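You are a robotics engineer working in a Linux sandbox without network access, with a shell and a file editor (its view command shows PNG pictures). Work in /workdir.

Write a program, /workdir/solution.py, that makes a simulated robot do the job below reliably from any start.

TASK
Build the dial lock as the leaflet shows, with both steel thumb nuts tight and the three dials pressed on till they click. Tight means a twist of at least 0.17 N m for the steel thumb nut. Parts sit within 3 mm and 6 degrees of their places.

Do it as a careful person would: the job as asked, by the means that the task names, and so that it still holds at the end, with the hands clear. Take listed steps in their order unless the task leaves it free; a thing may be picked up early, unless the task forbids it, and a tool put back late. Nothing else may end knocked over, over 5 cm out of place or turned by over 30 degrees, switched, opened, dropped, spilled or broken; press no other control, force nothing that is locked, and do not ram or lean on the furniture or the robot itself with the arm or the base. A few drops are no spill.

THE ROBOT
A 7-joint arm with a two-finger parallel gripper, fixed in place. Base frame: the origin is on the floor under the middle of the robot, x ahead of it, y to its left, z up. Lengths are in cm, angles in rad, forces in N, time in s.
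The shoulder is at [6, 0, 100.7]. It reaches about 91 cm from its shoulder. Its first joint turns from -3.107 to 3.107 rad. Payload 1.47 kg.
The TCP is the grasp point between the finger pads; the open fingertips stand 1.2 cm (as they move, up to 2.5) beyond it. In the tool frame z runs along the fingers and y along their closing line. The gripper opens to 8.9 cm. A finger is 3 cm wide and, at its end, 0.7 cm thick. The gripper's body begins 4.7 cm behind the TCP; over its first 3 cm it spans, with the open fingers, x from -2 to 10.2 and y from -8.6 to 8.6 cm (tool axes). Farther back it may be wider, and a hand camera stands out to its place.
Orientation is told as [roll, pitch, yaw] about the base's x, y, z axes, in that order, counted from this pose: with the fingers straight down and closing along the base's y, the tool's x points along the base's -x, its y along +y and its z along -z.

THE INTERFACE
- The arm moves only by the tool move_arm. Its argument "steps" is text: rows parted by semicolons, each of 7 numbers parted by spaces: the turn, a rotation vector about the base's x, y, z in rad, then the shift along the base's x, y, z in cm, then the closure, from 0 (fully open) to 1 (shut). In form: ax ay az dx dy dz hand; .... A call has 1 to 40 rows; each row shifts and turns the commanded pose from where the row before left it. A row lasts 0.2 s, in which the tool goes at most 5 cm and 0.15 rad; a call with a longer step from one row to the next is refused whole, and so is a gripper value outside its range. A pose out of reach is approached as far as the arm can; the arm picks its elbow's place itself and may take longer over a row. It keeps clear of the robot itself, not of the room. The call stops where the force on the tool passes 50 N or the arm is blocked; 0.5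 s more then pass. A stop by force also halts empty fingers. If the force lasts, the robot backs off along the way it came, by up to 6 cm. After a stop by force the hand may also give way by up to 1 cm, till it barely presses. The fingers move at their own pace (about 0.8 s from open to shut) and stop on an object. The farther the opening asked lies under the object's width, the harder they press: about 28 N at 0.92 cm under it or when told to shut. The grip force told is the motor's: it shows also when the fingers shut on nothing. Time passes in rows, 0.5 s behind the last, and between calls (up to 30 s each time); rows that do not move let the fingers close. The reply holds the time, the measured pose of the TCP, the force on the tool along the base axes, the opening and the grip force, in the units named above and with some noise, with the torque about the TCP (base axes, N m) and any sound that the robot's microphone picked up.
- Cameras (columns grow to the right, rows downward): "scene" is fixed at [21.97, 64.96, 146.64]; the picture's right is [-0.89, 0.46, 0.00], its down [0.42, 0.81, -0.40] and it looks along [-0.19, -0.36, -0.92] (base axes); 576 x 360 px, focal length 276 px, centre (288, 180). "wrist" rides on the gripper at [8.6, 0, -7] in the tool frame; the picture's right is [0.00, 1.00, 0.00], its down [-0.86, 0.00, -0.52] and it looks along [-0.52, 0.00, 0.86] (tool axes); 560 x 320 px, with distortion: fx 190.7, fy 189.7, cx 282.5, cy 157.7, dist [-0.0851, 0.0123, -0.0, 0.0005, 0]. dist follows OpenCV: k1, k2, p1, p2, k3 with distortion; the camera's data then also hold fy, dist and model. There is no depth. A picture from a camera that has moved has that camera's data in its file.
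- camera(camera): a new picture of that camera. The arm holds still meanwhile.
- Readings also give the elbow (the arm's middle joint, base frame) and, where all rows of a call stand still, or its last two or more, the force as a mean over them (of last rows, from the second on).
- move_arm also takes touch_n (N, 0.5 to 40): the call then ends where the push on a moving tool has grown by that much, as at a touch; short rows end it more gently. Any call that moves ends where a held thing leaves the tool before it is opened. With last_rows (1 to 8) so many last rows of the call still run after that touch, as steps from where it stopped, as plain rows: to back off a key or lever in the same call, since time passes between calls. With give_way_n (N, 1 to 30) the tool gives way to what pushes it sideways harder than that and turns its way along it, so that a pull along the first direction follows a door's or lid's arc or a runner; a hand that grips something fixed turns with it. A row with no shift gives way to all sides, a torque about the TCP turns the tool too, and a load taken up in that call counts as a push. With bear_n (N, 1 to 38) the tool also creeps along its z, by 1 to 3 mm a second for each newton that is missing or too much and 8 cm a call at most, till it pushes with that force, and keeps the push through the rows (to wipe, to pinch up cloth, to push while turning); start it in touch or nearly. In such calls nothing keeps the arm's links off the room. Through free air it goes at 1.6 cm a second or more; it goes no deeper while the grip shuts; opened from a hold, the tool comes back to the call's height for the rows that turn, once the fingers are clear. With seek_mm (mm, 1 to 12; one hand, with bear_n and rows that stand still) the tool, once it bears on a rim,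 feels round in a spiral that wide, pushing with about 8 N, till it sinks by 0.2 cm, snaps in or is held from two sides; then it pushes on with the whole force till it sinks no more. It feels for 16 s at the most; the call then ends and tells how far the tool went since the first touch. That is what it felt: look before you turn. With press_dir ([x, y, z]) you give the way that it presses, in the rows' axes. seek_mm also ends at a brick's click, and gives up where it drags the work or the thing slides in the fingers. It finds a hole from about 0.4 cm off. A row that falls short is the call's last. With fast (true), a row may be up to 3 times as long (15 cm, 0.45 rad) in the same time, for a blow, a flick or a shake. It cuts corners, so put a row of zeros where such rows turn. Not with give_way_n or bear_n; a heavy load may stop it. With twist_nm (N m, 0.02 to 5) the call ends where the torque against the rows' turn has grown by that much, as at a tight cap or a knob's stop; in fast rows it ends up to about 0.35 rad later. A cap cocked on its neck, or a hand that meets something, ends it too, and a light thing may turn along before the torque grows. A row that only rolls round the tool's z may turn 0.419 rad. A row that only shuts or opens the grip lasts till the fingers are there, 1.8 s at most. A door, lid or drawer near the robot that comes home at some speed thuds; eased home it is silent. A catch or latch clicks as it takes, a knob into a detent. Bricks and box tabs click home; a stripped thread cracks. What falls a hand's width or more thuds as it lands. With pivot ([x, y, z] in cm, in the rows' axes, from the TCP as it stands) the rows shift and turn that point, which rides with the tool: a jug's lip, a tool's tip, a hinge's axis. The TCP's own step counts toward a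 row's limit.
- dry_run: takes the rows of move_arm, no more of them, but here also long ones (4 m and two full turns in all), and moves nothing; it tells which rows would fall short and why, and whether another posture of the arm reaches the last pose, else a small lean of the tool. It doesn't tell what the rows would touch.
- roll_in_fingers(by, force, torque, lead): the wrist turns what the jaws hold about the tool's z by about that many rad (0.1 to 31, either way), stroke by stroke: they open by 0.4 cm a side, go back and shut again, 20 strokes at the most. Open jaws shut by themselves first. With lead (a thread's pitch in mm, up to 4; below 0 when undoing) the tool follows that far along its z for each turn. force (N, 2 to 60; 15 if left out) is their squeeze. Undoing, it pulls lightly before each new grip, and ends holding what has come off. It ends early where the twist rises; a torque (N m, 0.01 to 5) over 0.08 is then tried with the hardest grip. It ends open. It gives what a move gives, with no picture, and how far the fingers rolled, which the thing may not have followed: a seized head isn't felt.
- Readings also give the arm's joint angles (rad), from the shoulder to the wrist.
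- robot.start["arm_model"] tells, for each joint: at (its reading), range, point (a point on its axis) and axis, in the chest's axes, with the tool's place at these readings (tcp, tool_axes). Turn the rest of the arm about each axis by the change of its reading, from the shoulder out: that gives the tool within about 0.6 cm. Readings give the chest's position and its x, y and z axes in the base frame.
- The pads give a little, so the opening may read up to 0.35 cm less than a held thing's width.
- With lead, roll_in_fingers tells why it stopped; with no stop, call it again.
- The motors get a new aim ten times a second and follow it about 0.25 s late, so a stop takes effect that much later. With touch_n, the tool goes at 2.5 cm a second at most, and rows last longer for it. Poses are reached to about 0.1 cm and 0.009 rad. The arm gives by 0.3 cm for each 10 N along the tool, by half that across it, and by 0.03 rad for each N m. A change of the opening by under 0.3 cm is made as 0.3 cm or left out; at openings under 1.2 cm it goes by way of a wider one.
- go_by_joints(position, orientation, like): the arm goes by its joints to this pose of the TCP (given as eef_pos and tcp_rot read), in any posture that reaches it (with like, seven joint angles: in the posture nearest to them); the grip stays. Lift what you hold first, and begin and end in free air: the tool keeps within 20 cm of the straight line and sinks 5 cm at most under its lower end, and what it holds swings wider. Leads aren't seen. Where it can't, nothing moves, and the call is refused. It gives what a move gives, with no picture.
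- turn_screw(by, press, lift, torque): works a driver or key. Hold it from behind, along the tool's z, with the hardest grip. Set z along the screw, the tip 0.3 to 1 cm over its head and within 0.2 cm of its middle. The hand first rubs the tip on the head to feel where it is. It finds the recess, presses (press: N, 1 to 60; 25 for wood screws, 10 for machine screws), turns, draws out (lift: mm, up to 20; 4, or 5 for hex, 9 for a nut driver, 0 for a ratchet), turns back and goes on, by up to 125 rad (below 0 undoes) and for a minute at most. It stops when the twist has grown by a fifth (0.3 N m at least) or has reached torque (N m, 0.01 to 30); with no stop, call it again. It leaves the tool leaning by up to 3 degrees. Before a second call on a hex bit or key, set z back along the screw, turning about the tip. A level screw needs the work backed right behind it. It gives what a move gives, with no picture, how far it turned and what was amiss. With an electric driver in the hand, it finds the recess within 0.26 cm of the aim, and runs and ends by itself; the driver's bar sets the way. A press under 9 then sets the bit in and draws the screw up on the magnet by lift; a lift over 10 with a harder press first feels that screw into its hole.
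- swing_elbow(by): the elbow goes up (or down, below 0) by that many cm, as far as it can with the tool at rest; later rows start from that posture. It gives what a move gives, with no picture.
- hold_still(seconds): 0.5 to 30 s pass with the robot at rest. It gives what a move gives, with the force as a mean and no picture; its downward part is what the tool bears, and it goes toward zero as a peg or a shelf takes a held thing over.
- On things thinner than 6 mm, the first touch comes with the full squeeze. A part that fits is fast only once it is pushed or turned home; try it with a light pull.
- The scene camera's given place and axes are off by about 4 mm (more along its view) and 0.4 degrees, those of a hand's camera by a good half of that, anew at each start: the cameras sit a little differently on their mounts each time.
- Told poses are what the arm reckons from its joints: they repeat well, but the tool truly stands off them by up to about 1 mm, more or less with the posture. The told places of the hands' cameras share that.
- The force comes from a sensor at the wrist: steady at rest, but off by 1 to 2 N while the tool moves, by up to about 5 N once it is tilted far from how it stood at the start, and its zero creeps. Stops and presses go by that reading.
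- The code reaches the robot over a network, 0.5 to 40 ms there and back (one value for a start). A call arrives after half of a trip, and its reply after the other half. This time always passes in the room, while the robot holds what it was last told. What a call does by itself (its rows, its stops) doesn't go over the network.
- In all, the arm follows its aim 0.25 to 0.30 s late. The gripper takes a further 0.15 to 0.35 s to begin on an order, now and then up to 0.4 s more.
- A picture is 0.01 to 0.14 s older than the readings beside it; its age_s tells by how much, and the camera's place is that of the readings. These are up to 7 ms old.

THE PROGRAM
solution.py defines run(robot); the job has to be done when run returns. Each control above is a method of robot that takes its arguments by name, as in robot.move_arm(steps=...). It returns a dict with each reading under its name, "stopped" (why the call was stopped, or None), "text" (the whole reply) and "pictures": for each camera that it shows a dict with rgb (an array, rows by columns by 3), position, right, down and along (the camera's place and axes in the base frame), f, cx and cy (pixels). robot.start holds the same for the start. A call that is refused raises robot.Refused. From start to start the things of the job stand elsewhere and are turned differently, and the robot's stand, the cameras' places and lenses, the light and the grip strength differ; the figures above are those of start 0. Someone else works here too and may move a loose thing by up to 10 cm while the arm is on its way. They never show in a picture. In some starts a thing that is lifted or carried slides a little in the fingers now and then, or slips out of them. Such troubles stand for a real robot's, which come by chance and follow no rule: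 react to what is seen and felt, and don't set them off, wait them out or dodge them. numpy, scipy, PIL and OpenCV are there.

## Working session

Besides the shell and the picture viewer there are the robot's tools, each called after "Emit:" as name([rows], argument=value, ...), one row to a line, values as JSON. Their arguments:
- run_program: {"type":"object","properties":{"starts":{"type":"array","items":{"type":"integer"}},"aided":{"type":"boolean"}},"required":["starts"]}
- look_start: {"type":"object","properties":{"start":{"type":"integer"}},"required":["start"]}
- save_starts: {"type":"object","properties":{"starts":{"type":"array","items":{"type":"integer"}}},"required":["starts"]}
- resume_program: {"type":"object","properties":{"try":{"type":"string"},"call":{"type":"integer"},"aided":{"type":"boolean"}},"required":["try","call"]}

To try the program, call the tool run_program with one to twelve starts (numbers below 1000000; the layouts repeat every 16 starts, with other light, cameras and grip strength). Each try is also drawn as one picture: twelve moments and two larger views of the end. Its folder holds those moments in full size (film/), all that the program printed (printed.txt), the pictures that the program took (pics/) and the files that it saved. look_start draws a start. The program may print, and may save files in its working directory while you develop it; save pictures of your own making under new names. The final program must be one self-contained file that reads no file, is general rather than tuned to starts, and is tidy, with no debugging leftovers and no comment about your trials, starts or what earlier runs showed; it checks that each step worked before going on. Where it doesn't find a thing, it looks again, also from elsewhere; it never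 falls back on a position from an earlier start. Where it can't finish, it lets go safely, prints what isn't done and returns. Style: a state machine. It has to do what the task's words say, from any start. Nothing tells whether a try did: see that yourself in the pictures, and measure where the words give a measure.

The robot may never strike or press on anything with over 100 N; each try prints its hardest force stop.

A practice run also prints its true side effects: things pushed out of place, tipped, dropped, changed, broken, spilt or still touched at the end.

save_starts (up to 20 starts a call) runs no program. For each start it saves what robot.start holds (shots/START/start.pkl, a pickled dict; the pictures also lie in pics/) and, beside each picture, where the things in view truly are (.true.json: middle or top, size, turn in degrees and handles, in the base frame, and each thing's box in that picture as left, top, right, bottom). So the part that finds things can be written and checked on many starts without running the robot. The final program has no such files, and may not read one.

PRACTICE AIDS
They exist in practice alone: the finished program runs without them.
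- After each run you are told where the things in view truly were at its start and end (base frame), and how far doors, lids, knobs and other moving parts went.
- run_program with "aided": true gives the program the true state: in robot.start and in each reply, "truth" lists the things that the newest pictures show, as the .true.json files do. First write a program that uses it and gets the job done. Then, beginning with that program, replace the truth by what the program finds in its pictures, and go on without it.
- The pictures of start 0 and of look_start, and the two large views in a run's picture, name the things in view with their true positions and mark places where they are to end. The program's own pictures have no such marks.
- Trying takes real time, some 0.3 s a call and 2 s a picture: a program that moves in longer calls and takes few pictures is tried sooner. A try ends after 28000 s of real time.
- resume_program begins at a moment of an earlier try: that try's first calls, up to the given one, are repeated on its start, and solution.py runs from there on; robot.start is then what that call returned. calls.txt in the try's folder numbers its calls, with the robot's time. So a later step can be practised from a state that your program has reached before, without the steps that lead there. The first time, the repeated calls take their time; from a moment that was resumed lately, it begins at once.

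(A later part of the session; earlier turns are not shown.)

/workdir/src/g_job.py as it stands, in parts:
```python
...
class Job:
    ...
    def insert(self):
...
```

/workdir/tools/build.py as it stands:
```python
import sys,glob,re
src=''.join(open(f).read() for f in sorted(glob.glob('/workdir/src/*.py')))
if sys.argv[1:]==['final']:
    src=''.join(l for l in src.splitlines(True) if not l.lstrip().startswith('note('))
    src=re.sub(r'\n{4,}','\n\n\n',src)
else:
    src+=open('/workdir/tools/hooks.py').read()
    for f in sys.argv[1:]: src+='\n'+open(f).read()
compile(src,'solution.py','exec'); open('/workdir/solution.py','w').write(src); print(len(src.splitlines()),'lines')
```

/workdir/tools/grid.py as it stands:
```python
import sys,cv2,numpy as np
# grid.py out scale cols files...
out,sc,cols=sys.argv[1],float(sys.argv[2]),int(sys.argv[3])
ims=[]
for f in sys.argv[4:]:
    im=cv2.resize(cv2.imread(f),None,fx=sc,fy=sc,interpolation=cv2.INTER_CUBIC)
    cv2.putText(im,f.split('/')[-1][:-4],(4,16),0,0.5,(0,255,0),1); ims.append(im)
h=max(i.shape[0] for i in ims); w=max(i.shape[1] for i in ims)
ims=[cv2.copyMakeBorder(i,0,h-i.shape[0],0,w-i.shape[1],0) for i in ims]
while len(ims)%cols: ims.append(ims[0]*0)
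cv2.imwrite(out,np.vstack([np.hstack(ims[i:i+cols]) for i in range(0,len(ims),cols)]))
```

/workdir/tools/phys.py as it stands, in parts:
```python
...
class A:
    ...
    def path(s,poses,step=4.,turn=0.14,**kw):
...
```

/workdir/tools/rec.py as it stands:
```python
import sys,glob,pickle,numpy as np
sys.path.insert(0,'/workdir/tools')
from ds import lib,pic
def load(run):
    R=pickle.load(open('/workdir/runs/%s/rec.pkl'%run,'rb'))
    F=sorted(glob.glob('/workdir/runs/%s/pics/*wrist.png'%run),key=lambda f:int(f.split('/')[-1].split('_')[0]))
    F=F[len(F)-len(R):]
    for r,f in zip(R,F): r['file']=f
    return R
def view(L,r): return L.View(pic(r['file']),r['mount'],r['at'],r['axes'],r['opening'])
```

```bash
cd /workdir && sed -n '11,132p;184,196p' runs/016_start4/log.txt | cut -c1-190 | grep -v "^chest\|^strokes\|^fingers\|^stopped\|plan best\|^== .*\(insert\|pick\)\|way shown"
```

```text
== [30 t66] find_part red code wheel 10
   measure kind=red code wheel pose=Pose([52.45 50.82 74.02],0.0) share=0.960  TRUE red code wheel d=[-0.05 -0.02  1.28] yaw -30.0 tilt 0
   hover moved=[-0.011 -0.008  0.   ] share=0.729 turn=0.000 
   held hold=Hold([-0.   -0.    3.88] turn 96 tilt 0.00 w 1.59)  TRUE red code wheel d=[0.   0.05 2.6 ] yaw -30.0 tilt 0
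   over hold=Hold([-0.   -0.    3.88] turn 96 tilt 0.00 w 1.59)  TRUE red code wheel d=[0.02 0.06 2.61] yaw -45.0 tilt 0
     #45 move_arm {'touch_n': 4.0} [45.77, 47.2, 80.1] F [0.0, -0.2, 0.7] w 1.59 | stopped in row 31: touch (line)
   down left=0.000 k=0 
   placed  TRUE red code wheel d=[0.03 0.06 3.48] yaw -45.0 tilt 0
== [48 t94] find_part white code wheel 9
   measure kind=dial pose=Pose([65.14 23.4  74.02],0.0) share=0.870  TRUE number dial d=[-0.04  0.    0.78] yaw -18.0 tilt 0
== [50 t97] find_part white code wheel 9
   measure kind=dial pose=Pose([43.14 34.59 74.02],0.0) share=0.978  TRUE number dial d=[0.06 0.01 0.78] yaw -128.0 tilt 0
== [52 t99] find_part white code wheel 9
   measure kind=steel thumb nut pose=Pose([62.74 29.93 74.02],0.0) share=1.000  TRUE steel thumb nut d=[-0.04 -0.03  0.68] yaw 45.0 tilt 0
== [54 t102] find_part white code wheel 9
   measure kind=steel thumb nut pose=Pose([68.02 31.53 74.02],0.0) share=1.000  TRUE steel thumb nut d=[-0.02 -0.03  0.68] yaw -7.0 tilt 0
== [56 t103] find_part white code wheel 9
   measure kind=white code wheel pose=Pose([46.69 55.18 74.02],0.0) share=0.960  TRUE white code wheel d=[0.01 0.02 1.28] yaw -6.0 tilt 0
   hover moved=[ 0.008 -0.029  0.   ] share=0.776 turn=0.000 
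   held hold=Hold([ 0.02 -0.    3.9 ] turn 66 tilt 0.00 w 1.55)  TRUE white code wheel d=[ 0.04 -0.03  2.62] yaw -6.0 tilt 0
   over hold=Hold([ 0.02 -0.    3.9 ] turn 66 tilt 0.00 w 1.55)  TRUE white code wheel d=[0.06 0.02 2.65] yaw -45.0 tilt 0
     #71 move_arm {'touch_n': 4.0} [49.65, 43.3, 80.12] F [0.3, -0.2, 0.5] w 1.55 | stopped in row 31: touch (line)
   down left=0.000 k=0 
   placed  TRUE white code wheel d=[0.05 0.06 3.48] yaw -45.0 tilt 0
== [74 t130] find_part blue code wheel 8
   measure kind=blue code wheel pose=Pose([46.51 28.53 74.02],0.0) share=0.980  TRUE blue code wheel d=[-0.01 -0.03  1.28] yaw -46.0 tilt 0
   hover moved=[-0.033  0.039  0.   ] share=0.633 turn=0.000 
   held hold=Hold([-0.    0.    3.86] turn 86 tilt 0.00 w 1.59)  TRUE blue code wheel d=[-0.03  0.04  2.58] yaw -46.0 tilt 0
   over hold=Hold([-0.    0.    3.86] turn 86 tilt 0.00 w 1.59)  TRUE blue code wheel d=[ 0.03 -0.    2.56] yaw -45.0 tilt 0
     #89 move_arm {'touch_n': 4.0} [53.54, 39.38, 80.03] F [-0.2, -0.1, 0.2] w 1.59 | stopped in row 31: touch (line)
   down left=-0.050 k=0 
   placed  TRUE blue code wheel d=[0.06 0.06 3.48] yaw -45.0 tilt 0
== [92 t156] find_part locking bar 7
   measure kind=locking bar pose=Pose([50.38 15.68 74.02],130.7) share=0.900  TRUE locking bar d=[-0.01  0.25  1.58] yaw 131.0 tilt 0
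   hover moved=[0.    0.028 0.   ] share=0.625 turn=-0.001 
   held hold=Hold([ 0.03 -0.    3.91] turn 180 tilt 0.00 w 0.89)  TRUE locking bar d=[-0.02  0.2   2.33] yaw 131.0 tilt 1
   over hold=Hold([ 0.03 -0.    3.91] turn 180 tilt 0.00 w 0.89)  TRUE locking bar d=[0.02 0.16 2.33] yaw -45.0 tilt 0
     #111 move_arm {'touch_n': 4.0} [47.69, 41.38, 80.14] F [0.3, -0.2, 0.3] w 0.89 | stopped in row 18: touch (line)
   down left=0.010 k=0 
   placed  TRUE locking bar d=[-0.02  0.18  3.78] yaw -45.0 tilt 0
== [114 t196] find_part cover 6
   measure kind=cover pose=Pose([30.12 45.17 75.42],135.6) share=0.950  TRUE black lock cover d=[ 0.04 -0.01  0.28] yaw -44.0 tilt 0
   hover moved=[ 0.    -0.026  0.   ] share=0.932 turn=-0.001 
   held hold=Hold([ 0.01 -0.    1.89] turn 180 tilt 0.00 w 5.81)  TRUE black lock cover d=[ 0.05 -0.03  1.61] yaw -44.0 tilt 0
   over hold=Hold([ 0.01 -0.    1.89] turn 180 tilt 0.00 w 5.81)  TRUE black lock cover d=[ 0.04 -0.01  1.6 ] yaw -45.0 tilt 0
     #130 move_arm {'touch_n': 4.0} [49.14, 42.81, 79.49] F [0.3, 0.1, 0.0] w 5.81 | stopped in row 23: touch (line)
   down left=-0.120 k=0 
   placed  TRUE black lock cover d=[-0.02 -0.02  3.78] yaw -45.0 tilt 0
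== [133 t228] find_part steel thumb nut 5
   measure kind=steel thumb nut pose=Pose([62.71 29.94 74.02],0.0) share=1.000  TRUE steel thumb nut d=[-0.01 -0.04  0.68] yaw 45.0 tilt 0
   hover moved=[-0.031 -0.056  0.   ] share=1.000 turn=0.000 
   held hold=Hold([-0.02 -0.    2.87] turn 26 tilt 0.00 w 2.48)  TRUE steel thumb nut d=[-0.04 -0.01  2.19] yaw 45.0 tilt 0
   over hold=Hold([-0.02 -0.    2.87] turn 90 tilt 0.00 w 2.48)  TRUE steel thumb nut d=[-0.04  0.02  2.21] yaw 69.0 tilt 0
     #152 move_arm {'touch_n': 4.0} [41.77, 50.16, 81.59] F [0.3, 0.0, 0.0] w 2.48 | stopped in row 10: touch (line)
   down left=-0.020 k=0 
== [152 t252] tighten steel thumb nut 5
     #153 roll_in_fingers {'by': 18.84955592153876, 'force': 15, 'torque': 0.25, 'lead': 1.0} [41.81, 50.18, 81.24] F [0.2, 0.2, 0.0] w 3.77 | fingers rolled: 18.85
     #154 roll_in_fingers {'by': 18.84955592153876, 'force': 15, 'torque': 0.25, 'lead': 1.0} [41.74, 50.15, 81.02] F [0.1, 0.3, -0.2] w 3.74 | fingers rolled: 15.533
     #155 roll_in_fingers {'by': 18.84955592153876, 'force': 15, 'torque': 0.25, 'lead': 1.0} [41.78, 50.21, 80.93] F [-0.1, 0.2, -0.2] w 3.66 | fingers rolled: 3.613 / stopped: the twist at
   tight turned=37.996 text=19.89]
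   placed  TRUE steel thumb nut d=[-0.02  0.06  4.78] yaw 61.0 tilt 0
== [158 t415] find_part steel thumb nut 4
   measure kind=steel thumb nut pose=Pose([67.99 31.58 74.02],0.0) share=1.000  TRUE steel thumb nut d=[ 0.01 -0.08  0.68] yaw -7.0 tilt 0
   hover moved=[-0.009 -0.04   0.   ] share=1.000 turn=0.000 
   held hold=Hold([ 0.01 -0.    2.81] turn 26 tilt 0.00 w 2.41)  TRUE steel thumb nut d=[ 0.03 -0.03  2.03] yaw -7.0 tilt 0
     #170 move_arm {} [64.02, 32.91, 84.3] F [-0.1, 0.2, 0.0] w 0.0 | stopped in row 4: the held thing left the tool
== [170 t430] dropped steel thumb nut 4
   dropped 
== [170 t430] find_part steel thumb nut 4
== [172 t432] find_part steel thumb nut 4
== [174 t434] find_part steel thumb nut 4
   measure kind=dial pose=Pose([80.69 38.69 74.02],0.0) share=1.000  TRUE number dial d=[0.01 0.01 0.78] yaw -15.0 tilt 0
== [176 t437] find_part steel thumb nut 4
== [176 t437] survey steel thumb nut 4
== [178 t441] find_part steel thumb nut 4
   measure kind=steel thumb nut pose=Pose([68.15 31.58 74.02],0.0) share=1.000  TRUE steel thumb nut d=[-0.05  0.02  0.68] yaw -10.0 tilt 0
   hover moved=[-0.037 -0.027  0.   ] share=1.000 turn=0.000 
   held hold=Hold([0.   0.   2.79] turn 26 tilt 0.00 w 2.37)  TRUE steel thumb nut d=[-0.04  0.02  2.11] yaw -10.0 tilt 0
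     #187 move_arm {} [60.4, 34.16, 84.24] F [0.1, 0.3, 0.4] w 0.0 | stopped in row 5: the held thing left the tool
== [187 t453] dropped steel thumb nut 4
   dropped 
== [187 t453] find_part steel thumb nut 4
== [189 t455] find_part steel thumb nut 4
== [189 t455] survey steel thumb nut 4
== [191 t458] find_part steel thumb nut 4
   measure kind=steel thumb nut pose=Pose([66.41 32.57 74.02],0.0) share=1.000  TRUE steel thumb nut d=[-0.01 -0.07  0.68] yaw -7.0 tilt 0
   hover moved=[-0.056 -0.057  0.   ] share=1.000 turn=0.000 
   held hold=Hold([-0.03 -0.    2.88] turn 31 tilt 0.00 w 2.37)  TRUE steel thumb nut d=[-0.08  0.02  2.2 ] yaw -6.0 tilt 1
   over hold=Hold([-0.03 -0.    2.88] turn 90 tilt 0.00 w 2.37)  TRUE steel thumb nut d=[-0.07  0.03  2.22] yaw 8.0 tilt 1
     #209 move_arm {'touch_n': 4.0} [56.5, 35.48, 81.61] F [-0.1, 0.4, 0.2] w 2.37 | stopped in row 9: touch (line)
   held hold=Hold([-1.08  0.    3.22] turn 26 tilt 0.65 w 3.15)  TRUE number dial d=[-0.57 -0.02  2.5 ] yaw -15.0 tilt 0
== [270 t730] bring_nearer dial 2
== [270 t730] set_down dial 2
     #271 move_arm {} [71.38, 32.95, 84.56] F [-0.3, 0.0, 0.0] w 0.0 | stopped in row 5: the held thing left the tool
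== [271 t732] dropped dial 2
   dropped 
== [271 t732] find_part dial 2
   measure kind=dial pose=Pose([65.16 23.38 74.02],0.0) share=0.913  TRUE number dial d=[-0.06  0.02  0.78] yaw 56.0 tilt 0
   hover moved=[0.08 0.03 0.  ] share=1.000 turn=0.000 
   held hold=Hold([0.01 0.   3.02] turn 21 tilt 0.00 w 3.11)  TRUE number dial d=[-0.04 -0.01  2.14] yaw 56.0 tilt 0
   over hold=Hold([0.01 0.   3.02] turn 90 tilt 0.00 w 3.11)  TRUE number dial d=[-0.06  0.04  2.16] yaw 80.0 tilt 0
```

```bash
cd /workdir
cat > tools/exp_press.py <<'E'
def run(robot):
    f=open('log.txt','w')
    def P(*a): print(*a,file=f); f.flush()
    def show(tag,o):
        T=[t for t in o.get('truth',[]) if 'dial' in t['name']]
        P(tag,o['eef_pos'],o['tcp_rot'],'F',o['force'],'T',o['torque'],[l for l in o['text'].split('\n') if l.startswith(('heard','stopped'))],[(t['centre'],t['tilt']) for t in T if abs(t['centre'][0]-46.5)<1])
    show('start',robot.start)
    o=robot.move_arm(steps=';'.join(['0 0 0 0 0 -0.1 1']*20),touch_n=4); show('touch',o)
    for k in range(14):
        o=robot.move_arm(steps='0 0 0 0 0 -0.1 1;0 0 0 0 0 -0.1 1;0 0 0 0 0 0 1;0 0 0 0 0 0 1;0 0 0 0 0 0 1'); show(k,o)
        if 'snap' in o['text'] or o['stopped']: break
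    o=robot.move_arm(steps='0 0 0 0 0 2 1;0 0 0 0 0 2 1;0 0 0 0 0 2 1'); show('up',o)
E
python3 tools/build.py tools/exp_press.py
```

```text
1102 lines
```

Emit:
resume_program(try="runs/016_start7", call=276, aided=true)

```text
start 7: the program ran to its end; ended at 804 s after 15 calls; force stops 0; side effects: none; picture: runs/017_start7/film.png
truly, at the start (base frame, cm): red code wheel middle [34.1, 48.7, 75.3], turned 122.0 degrees; white code wheel middle [21.9, 66.1, 75.3], turned 37.0 degrees; blue code wheel middle [14.5, 65.2, 75.3], turned -134.0 degrees; locking bar middle [40.1, 35.8, 75.6], turned -30.0 degrees; black lock cover middle [20.8, 47.3, 75.7], turned -47.0 degrees; number dial middle [46.6, 57.2, 74.8], turned -36.0 degrees; number dial middle [56.2, 21.1, 74.8], turned -19.0 degrees; number dial middle [75.8, 43.7, 74.8], turned 151.0 degrees; steel thumb nut middle [45.2, 25.1, 74.7], turned 57.0 degrees; steel thumb nut middle [56.7, 32.7, 74.7], turned 44.0 degrees; cover rest middle [20.8, 47.3, 74.7], turned -47.0 degrees
truly, at the end (base frame, cm): locking bar middle [40.8, 48.6, 77.8], turned -45.0 degrees; black lock cover middle [42.1, 49.8, 77.8], turned -45.0 degrees; number dial middle [38.7, 54.3, 79.7], turned -46.0 degrees; number dial middle [42.5, 50.4, 79.7], turned 7.0 degrees; number dial middle [46.4, 46.5, 79.7], turned 166.0 degrees; steel thumb nut middle [49.4, 42.5, 78.8], turned 53.0 degrees; steel thumb nut middle [34.7, 57.2, 78.8], turned 50.0 degrees; cover rest middle [20.8, 47.3, 74.7], turned -47.0 degrees; leaflet middle [56.3, 74.9, 87.3], turned -39.0 degrees
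```

```bash
cd /workdir && cut -c1-220 runs/017_start7/log.txt
```

```text
start [46.46, 46.29, 83.77] [0.0, -0.002, -2.358] F [-0.2, -0.4, 0.0] T [0.09, -0.03, 0.0] [] [([46.5, 46.5, 79.8], 0)]
touch [46.48, 46.34, 83.05] [0.0, -0.002, -2.358] F [0.4, -0.4, 0.2] T [0.07, 0.07, -0.02] ["stopped in row 12: the force on the tool changed by as much as was asked; the commanded pose now lies on the row's line, as far
0 [46.49, 46.33, 83.05] [0.0, -0.002, -2.358] F [-0.7, -1.0, 2.9] T [0.05, 0.08, -0.02] [] [([46.5, 46.5, 79.8], 0)]
1 [46.48, 46.36, 83.05] [0.0, -0.002, -2.358] F [-1.8, -2.1, 6.1] T [-0.01, 0.12, -0.02] [] [([46.5, 46.5, 79.8], 0)]
2 [46.48, 46.36, 83.04] [-0.001, 0.0, -2.356] F [-2.8, -2.5, 8.9] T [-0.03, 0.16, -0.02] [] [([46.5, 46.5, 79.8], 0)]
3 [46.48, 46.36, 83.04] [-0.001, 0.0, -2.356] F [-4.0, -4.0, 11.9] T [-0.05, 0.18, -0.02] [] [([46.5, 46.5, 79.8], 0)]
4 [46.48, 46.36, 83.04] [0.0, 0.0, -2.356] F [-5.2, -5.3, 15.1] T [-0.11, 0.22, -0.02] [] [([46.5, 46.5, 79.8], 0)]
5 [46.48, 46.36, 83.03] [0.0, 0.0, -2.356] F [-6.2, -6.8, 18.5] T [-0.16, 0.28, -0.02] [] [([46.5, 46.5, 79.8], 0)]
6 [46.48, 46.36, 83.03] [0.0, 0.0, -2.356] F [-7.4, -8.3, 21.3] T [-0.19, 0.31, -0.02] [] [([46.5, 46.5, 79.8], 0)]
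7 [46.48, 46.36, 83.02] [0.0, 0.0, -2.356] F [-8.7, -9.8, 24.7] T [-0.22, 0.32, -0.02] [] [([46.5, 46.5, 79.8], 0)]
8 [46.48, 46.37, 83.02] [0.0, 0.0, -2.356] F [-9.9, -11.1, 27.6] T [-0.29, 0.34, -0.01] [] [([46.5, 46.5, 79.8], 0)]
9 [46.48, 46.37, 83.02] [0.0, 0.0, -2.356] F [-11.1, -12.6, 30.8] T [-0.32, 0.39, -0.02] [] [([46.5, 46.5, 79.8], 0)]
10 [46.48, 46.37, 83.01] [0.0, 0.0, -2.356] F [-11.9, -13.9, 33.9] T [-0.37, 0.47, -0.02] [] [([46.5, 46.5, 79.8], 0)]
11 [46.48, 46.37, 83.01] [0.0, -0.002, -2.356] F [-13.2, -15.4, 36.8] T [-0.41, 0.48, -0.01] [] [([46.5, 46.5, 79.8], 0)]
12 [46.45, 46.34, 82.93] [0.0, 0.0, -2.354] F [-14.2, -16.4, 37.7] T [-0.44, 0.44, 0.02] ['heard: snap'] [([46.4, 46.5, 79.7], 0)]
up [46.49, 46.26, 86.4] [0.0, -0.001, -2.358] F [-0.4, -0.8, -0.7] T [0.13, -0.07, -0.03] [] [([46.4, 46.5, 79.7], 0)]
```

```bash
cd /workdir && cat > tools/exp_press.py <<'E'
def run(robot):
    f=open('log.txt','w')
    def P(*a): print(*a,file=f); f.flush()
    def show(tag,o):
        T=[t for t in o.get('truth',[]) if 'dial' in t['name']]
        P(tag,o['eef_pos'],o['tcp_rot'],'F',o['force'],'T',o['torque'],[l[:40] for l in o['text'].split('\n') if l.startswith(('heard','stopped'))],[(t['centre'],t['tilt']) for t in T if abs(t['centre'][0]-46.5)<1])
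    show('start',robot.start); F0=np.array(robot.start['force'])
    o=robot.move_arm(steps=';'.join(['0 0 0 0 0 -0.1 1']*20),touch_n=4); show('touch',o)
    F=np.zeros(3)
    for k in range(14):
        d=0.04*F
        o=robot.move_arm(steps='0 0 0 %f %f -0.25 1;0 0 0 0 0 0 1;0 0 0 0 0 0 1;0 0 0 0 0 0 1'%(d[0],d[1])); show(k,o); F=np.array(o['force'])-F0
        if 'snap' in o['text'] or o['stopped']: break
    o=robot.move_arm(steps='0 0 0 0 0 2 1;0 0 0 0 0 2 1;0 0 0 0 0 2 1'); show('up',o)
E
python3 tools/build.py tools/exp_press.py
```

```text
1104 lines
```

Emit:
resume_program(try="runs/016_start7", call=276, aided=true)

```text
start 7: the program ran to its end; ended at 797 s after 12 calls; force stops 0; side effects: none; picture: runs/018_start7/film.png
truly, at the start (base frame, cm): red code wheel middle [34.1, 48.7, 75.3], turned 122.0 degrees; white code wheel middle [21.9, 66.1, 75.3], turned 37.0 degrees; blue code wheel middle [14.5, 65.2, 75.3], turned -134.0 degrees; locking bar middle [40.1, 35.8, 75.6], turned -30.0 degrees; black lock cover middle [20.8, 47.3, 75.7], turned -47.0 degrees; number dial middle [46.6, 57.2, 74.8], turned -36.0 degrees; number dial middle [56.2, 21.1, 74.8], turned -19.0 degrees; number dial middle [75.8, 43.7, 74.8], turned 151.0 degrees; steel thumb nut middle [45.2, 25.1, 74.7], turned 57.0 degrees; steel thumb nut middle [56.7, 32.7, 74.7], turned 44.0 degrees; cover rest middle [20.8, 47.3, 74.7], turned -47.0 degrees
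truly, at the end (base frame, cm): locking bar middle [40.8, 48.6, 77.8], turned -45.0 degrees; black lock cover middle [42.1, 49.8, 77.8], turned -45.0 degrees; number dial middle [38.7, 54.3, 79.7], turned -46.0 degrees; number dial middle [42.5, 50.4, 79.7], turned 7.0 degrees; number dial middle [46.4, 46.5, 79.7], turned 166.0 degrees; steel thumb nut middle [49.4, 42.5, 78.8], turned 53.0 degrees; steel thumb nut middle [34.7, 57.2, 78.8], turned 50.0 degrees; cover rest middle [20.8, 47.3, 74.7], turned -47.0 degrees; leaflet middle [56.3, 74.9, 87.3], turned -39.0 degrees
```

```bash
cd /workdir && cut -c1-220 runs/018_start7/log.txt
```

```text
start [46.46, 46.29, 83.77] [0.0, -0.002, -2.358] F [-0.2, -0.4, 0.0] T [0.09, -0.03, 0.0] [] [([46.5, 46.5, 79.8], 0)]
touch [46.48, 46.34, 83.05] [0.0, -0.002, -2.358] F [0.4, -0.4, 0.2] T [0.07, 0.07, -0.02] ['stopped in row 12: the force on the tool'] [([46.5, 46.5, 79.8], 0)]
0 [46.49, 46.35, 83.05] [0.0, -0.002, -2.358] F [-1.1, -1.7, 4.4] T [0.01, 0.11, -0.01] [] [([46.5, 46.5, 79.8], 0)]
1 [46.49, 46.35, 83.04] [-0.001, 0.0, -2.356] F [-2.1, -2.0, 7.1] T [0.01, 0.14, -0.02] [] [([46.5, 46.5, 79.8], 0)]
2 [46.47, 46.34, 83.04] [-0.002, 0.006, -2.356] F [-1.3, -1.7, 9.5] T [-0.02, 0.15, -0.02] [] [([46.5, 46.5, 79.8], 0)]
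3 [46.46, 46.33, 83.04] [-0.001, 0.009, -2.356] F [-1.2, -1.2, 12.8] T [-0.01, 0.13, -0.01] [] [([46.5, 46.5, 79.8], 0)]
4 [46.46, 46.33, 83.03] [-0.001, 0.009, -2.356] F [-2.1, -2.6, 16.0] T [-0.02, 0.16, -0.02] [] [([46.5, 46.5, 79.8], 0)]
5 [46.45, 46.33, 83.03] [-0.002, 0.012, -2.356] F [-2.4, -3.6, 19.7] T [-0.08, 0.18, -0.01] [] [([46.5, 46.5, 79.8], 1)]
6 [46.44, 46.31, 83.02] [-0.002, 0.016, -2.356] F [-2.2, -2.9, 21.9] T [-0.08, 0.17, -0.02] [] [([46.5, 46.5, 79.8], 1)]
7 [46.43, 46.29, 83.0] [-0.002, 0.023, -2.356] F [-1.7, -2.1, 25.3] T [-0.03, 0.16, -0.02] [] [([46.5, 46.5, 79.8], 1)]
8 [46.41, 46.29, 82.98] [-0.002, 0.026, -2.358] F [-1.4, -2.2, 27.7] T [-0.01, 0.09, -0.02] [] [([46.5, 46.5, 79.8], 2)]
9 [46.38, 46.24, 82.93] [-0.002, 0.026, -2.356] F [-2.1, -2.0, 30.5] T [-0.04, 0.16, -0.03] ['heard: snap'] [([46.4, 46.5, 79.7], 1)]
up [45.95, 45.61, 86.59] [-0.002, 0.002, -2.358] F [-0.5, -0.7, 0.1] T [0.11, -0.08, -0.02] [] [([46.4, 46.5, 79.7], 0)]
```

```bash
cd /workdir
python3 - <<'E'
import sys; sys.path.insert(0,'/workdir/tools')
from rec import *
import cv2
R=load('016_start4')
sel=[]
for r in R:
    tags=[t for t,_ in r['notes']]
    if 'placed' in tags or 'over' in tags: sel.append((r,tags))
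ims=[]
for r,tags in sel:
    im=cv2.imread(r['file'])
    if 'over' in tags: im=im[70:230,170:390]
    else: im=cv2.resize(im[20:260,115:445],(220,160),interpolation=cv2.INTER_AREA)
    ims.append(im)
ims=ims[:18]
while len(ims)%6: ims.append(np.zeros_like(ims[0]))
g=np.vstack([np.hstack(ims[i:i+6]) for i in range(0,len(ims),6)])
cv2.imwrite('view/placed.png',cv2.resize(g,None,fx=1.4,fy=1.4,interpolation=cv2.INTER_CUBIC))
E
```

```text
(no output)
```

View /workdir/view/placed.png

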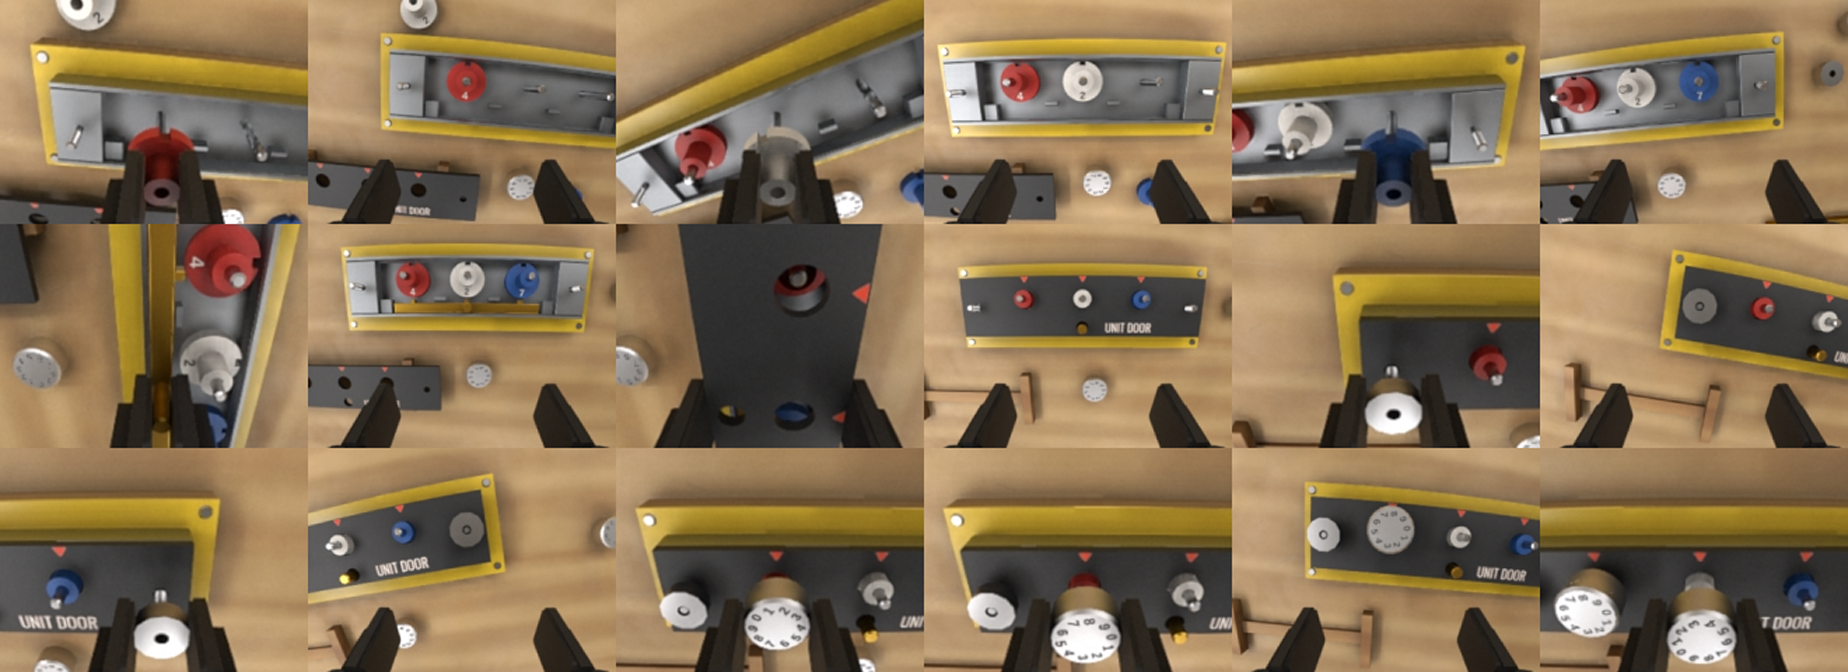

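```bash
cd /workdir && ls view | head -60; ls runs/00[1-4]*/pics | head -40
```

```text
a.png
all.txt
b.png
c.png
m_scene0.png
m_scene1.png
m_wrist0.png
m_wrist1.png
placed.png
runs/002_start1/pics:
000_scene.json
000_scene.png
000_wrist.json
000_wrist.png

runs/003_start14/pics:
000_scene.json
000_scene.png
000_wrist.json
000_wrist.png
002_wrist.json
002_wrist.png

runs/004_start14/pics:
000_scene.json
000_scene.png
000_wrist.json
000_wrist.png
002_wrist.json
002_wrist.png
004_wrist.json
004_wrist.png
006_wrist.json
006_wrist.png
008_wrist.json
008_wrist.png
011_wrist.json
011_wrist.png
013_wrist.json
013_wrist.png
016_wrist.json
016_wrist.png
018_wrist.json
018_wrist.png
```

```bash
cd /workdir && python3 tools/grid.py view/a.png 0.6 4 runs/004_start14/pics/00[2468]_wrist.png runs/004_start14/pics/01[1368]_wrist.png; ls runs/005_start14/pics | grep png
```

```text
000_scene.png
000_wrist.png
003_wrist.png
006_wrist.png
008_wrist.png
010_wrist.png
012_wrist.png
015_wrist.png
018_wrist.png
021_wrist.png
023_wrist.png
025_wrist.png
027_wrist.png
030_wrist.png
032_wrist.png
034_wrist.png
037_wrist.png
039_wrist.png
041_wrist.png
044_wrist.png
046_wrist.png
049_wrist.png
051_wrist.png
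055_wrist.png
057_wrist.png
060_wrist.png
062_wrist.png
065_wrist.png
068_wrist.png
071_wrist.png
073_wrist.png
077_wrist.png
079_wrist.png
082_wrist.png
084_wrist.png
086_wrist.png
```

View /workdir/view/a.png

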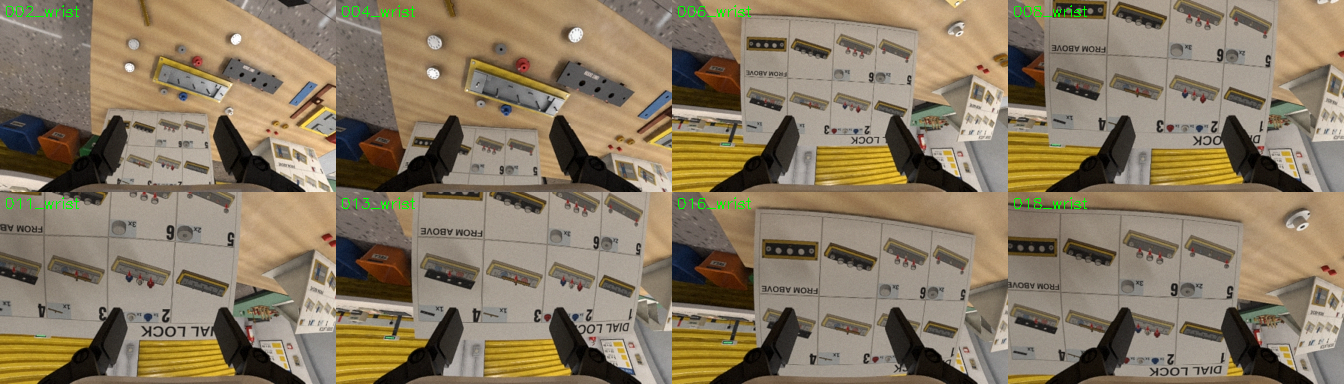

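```bash
cd /workdir && python3 - <<'E'
import cv2
im=cv2.imread('runs/004_start14/pics/016_wrist.png')[20:200,130:470][::-1,::-1]
cv2.imwrite('view/a.png',cv2.resize(im,None,fx=4,fy=4,interpolation=cv2.INTER_CUBIC))
E
```

```text
(no output)
```

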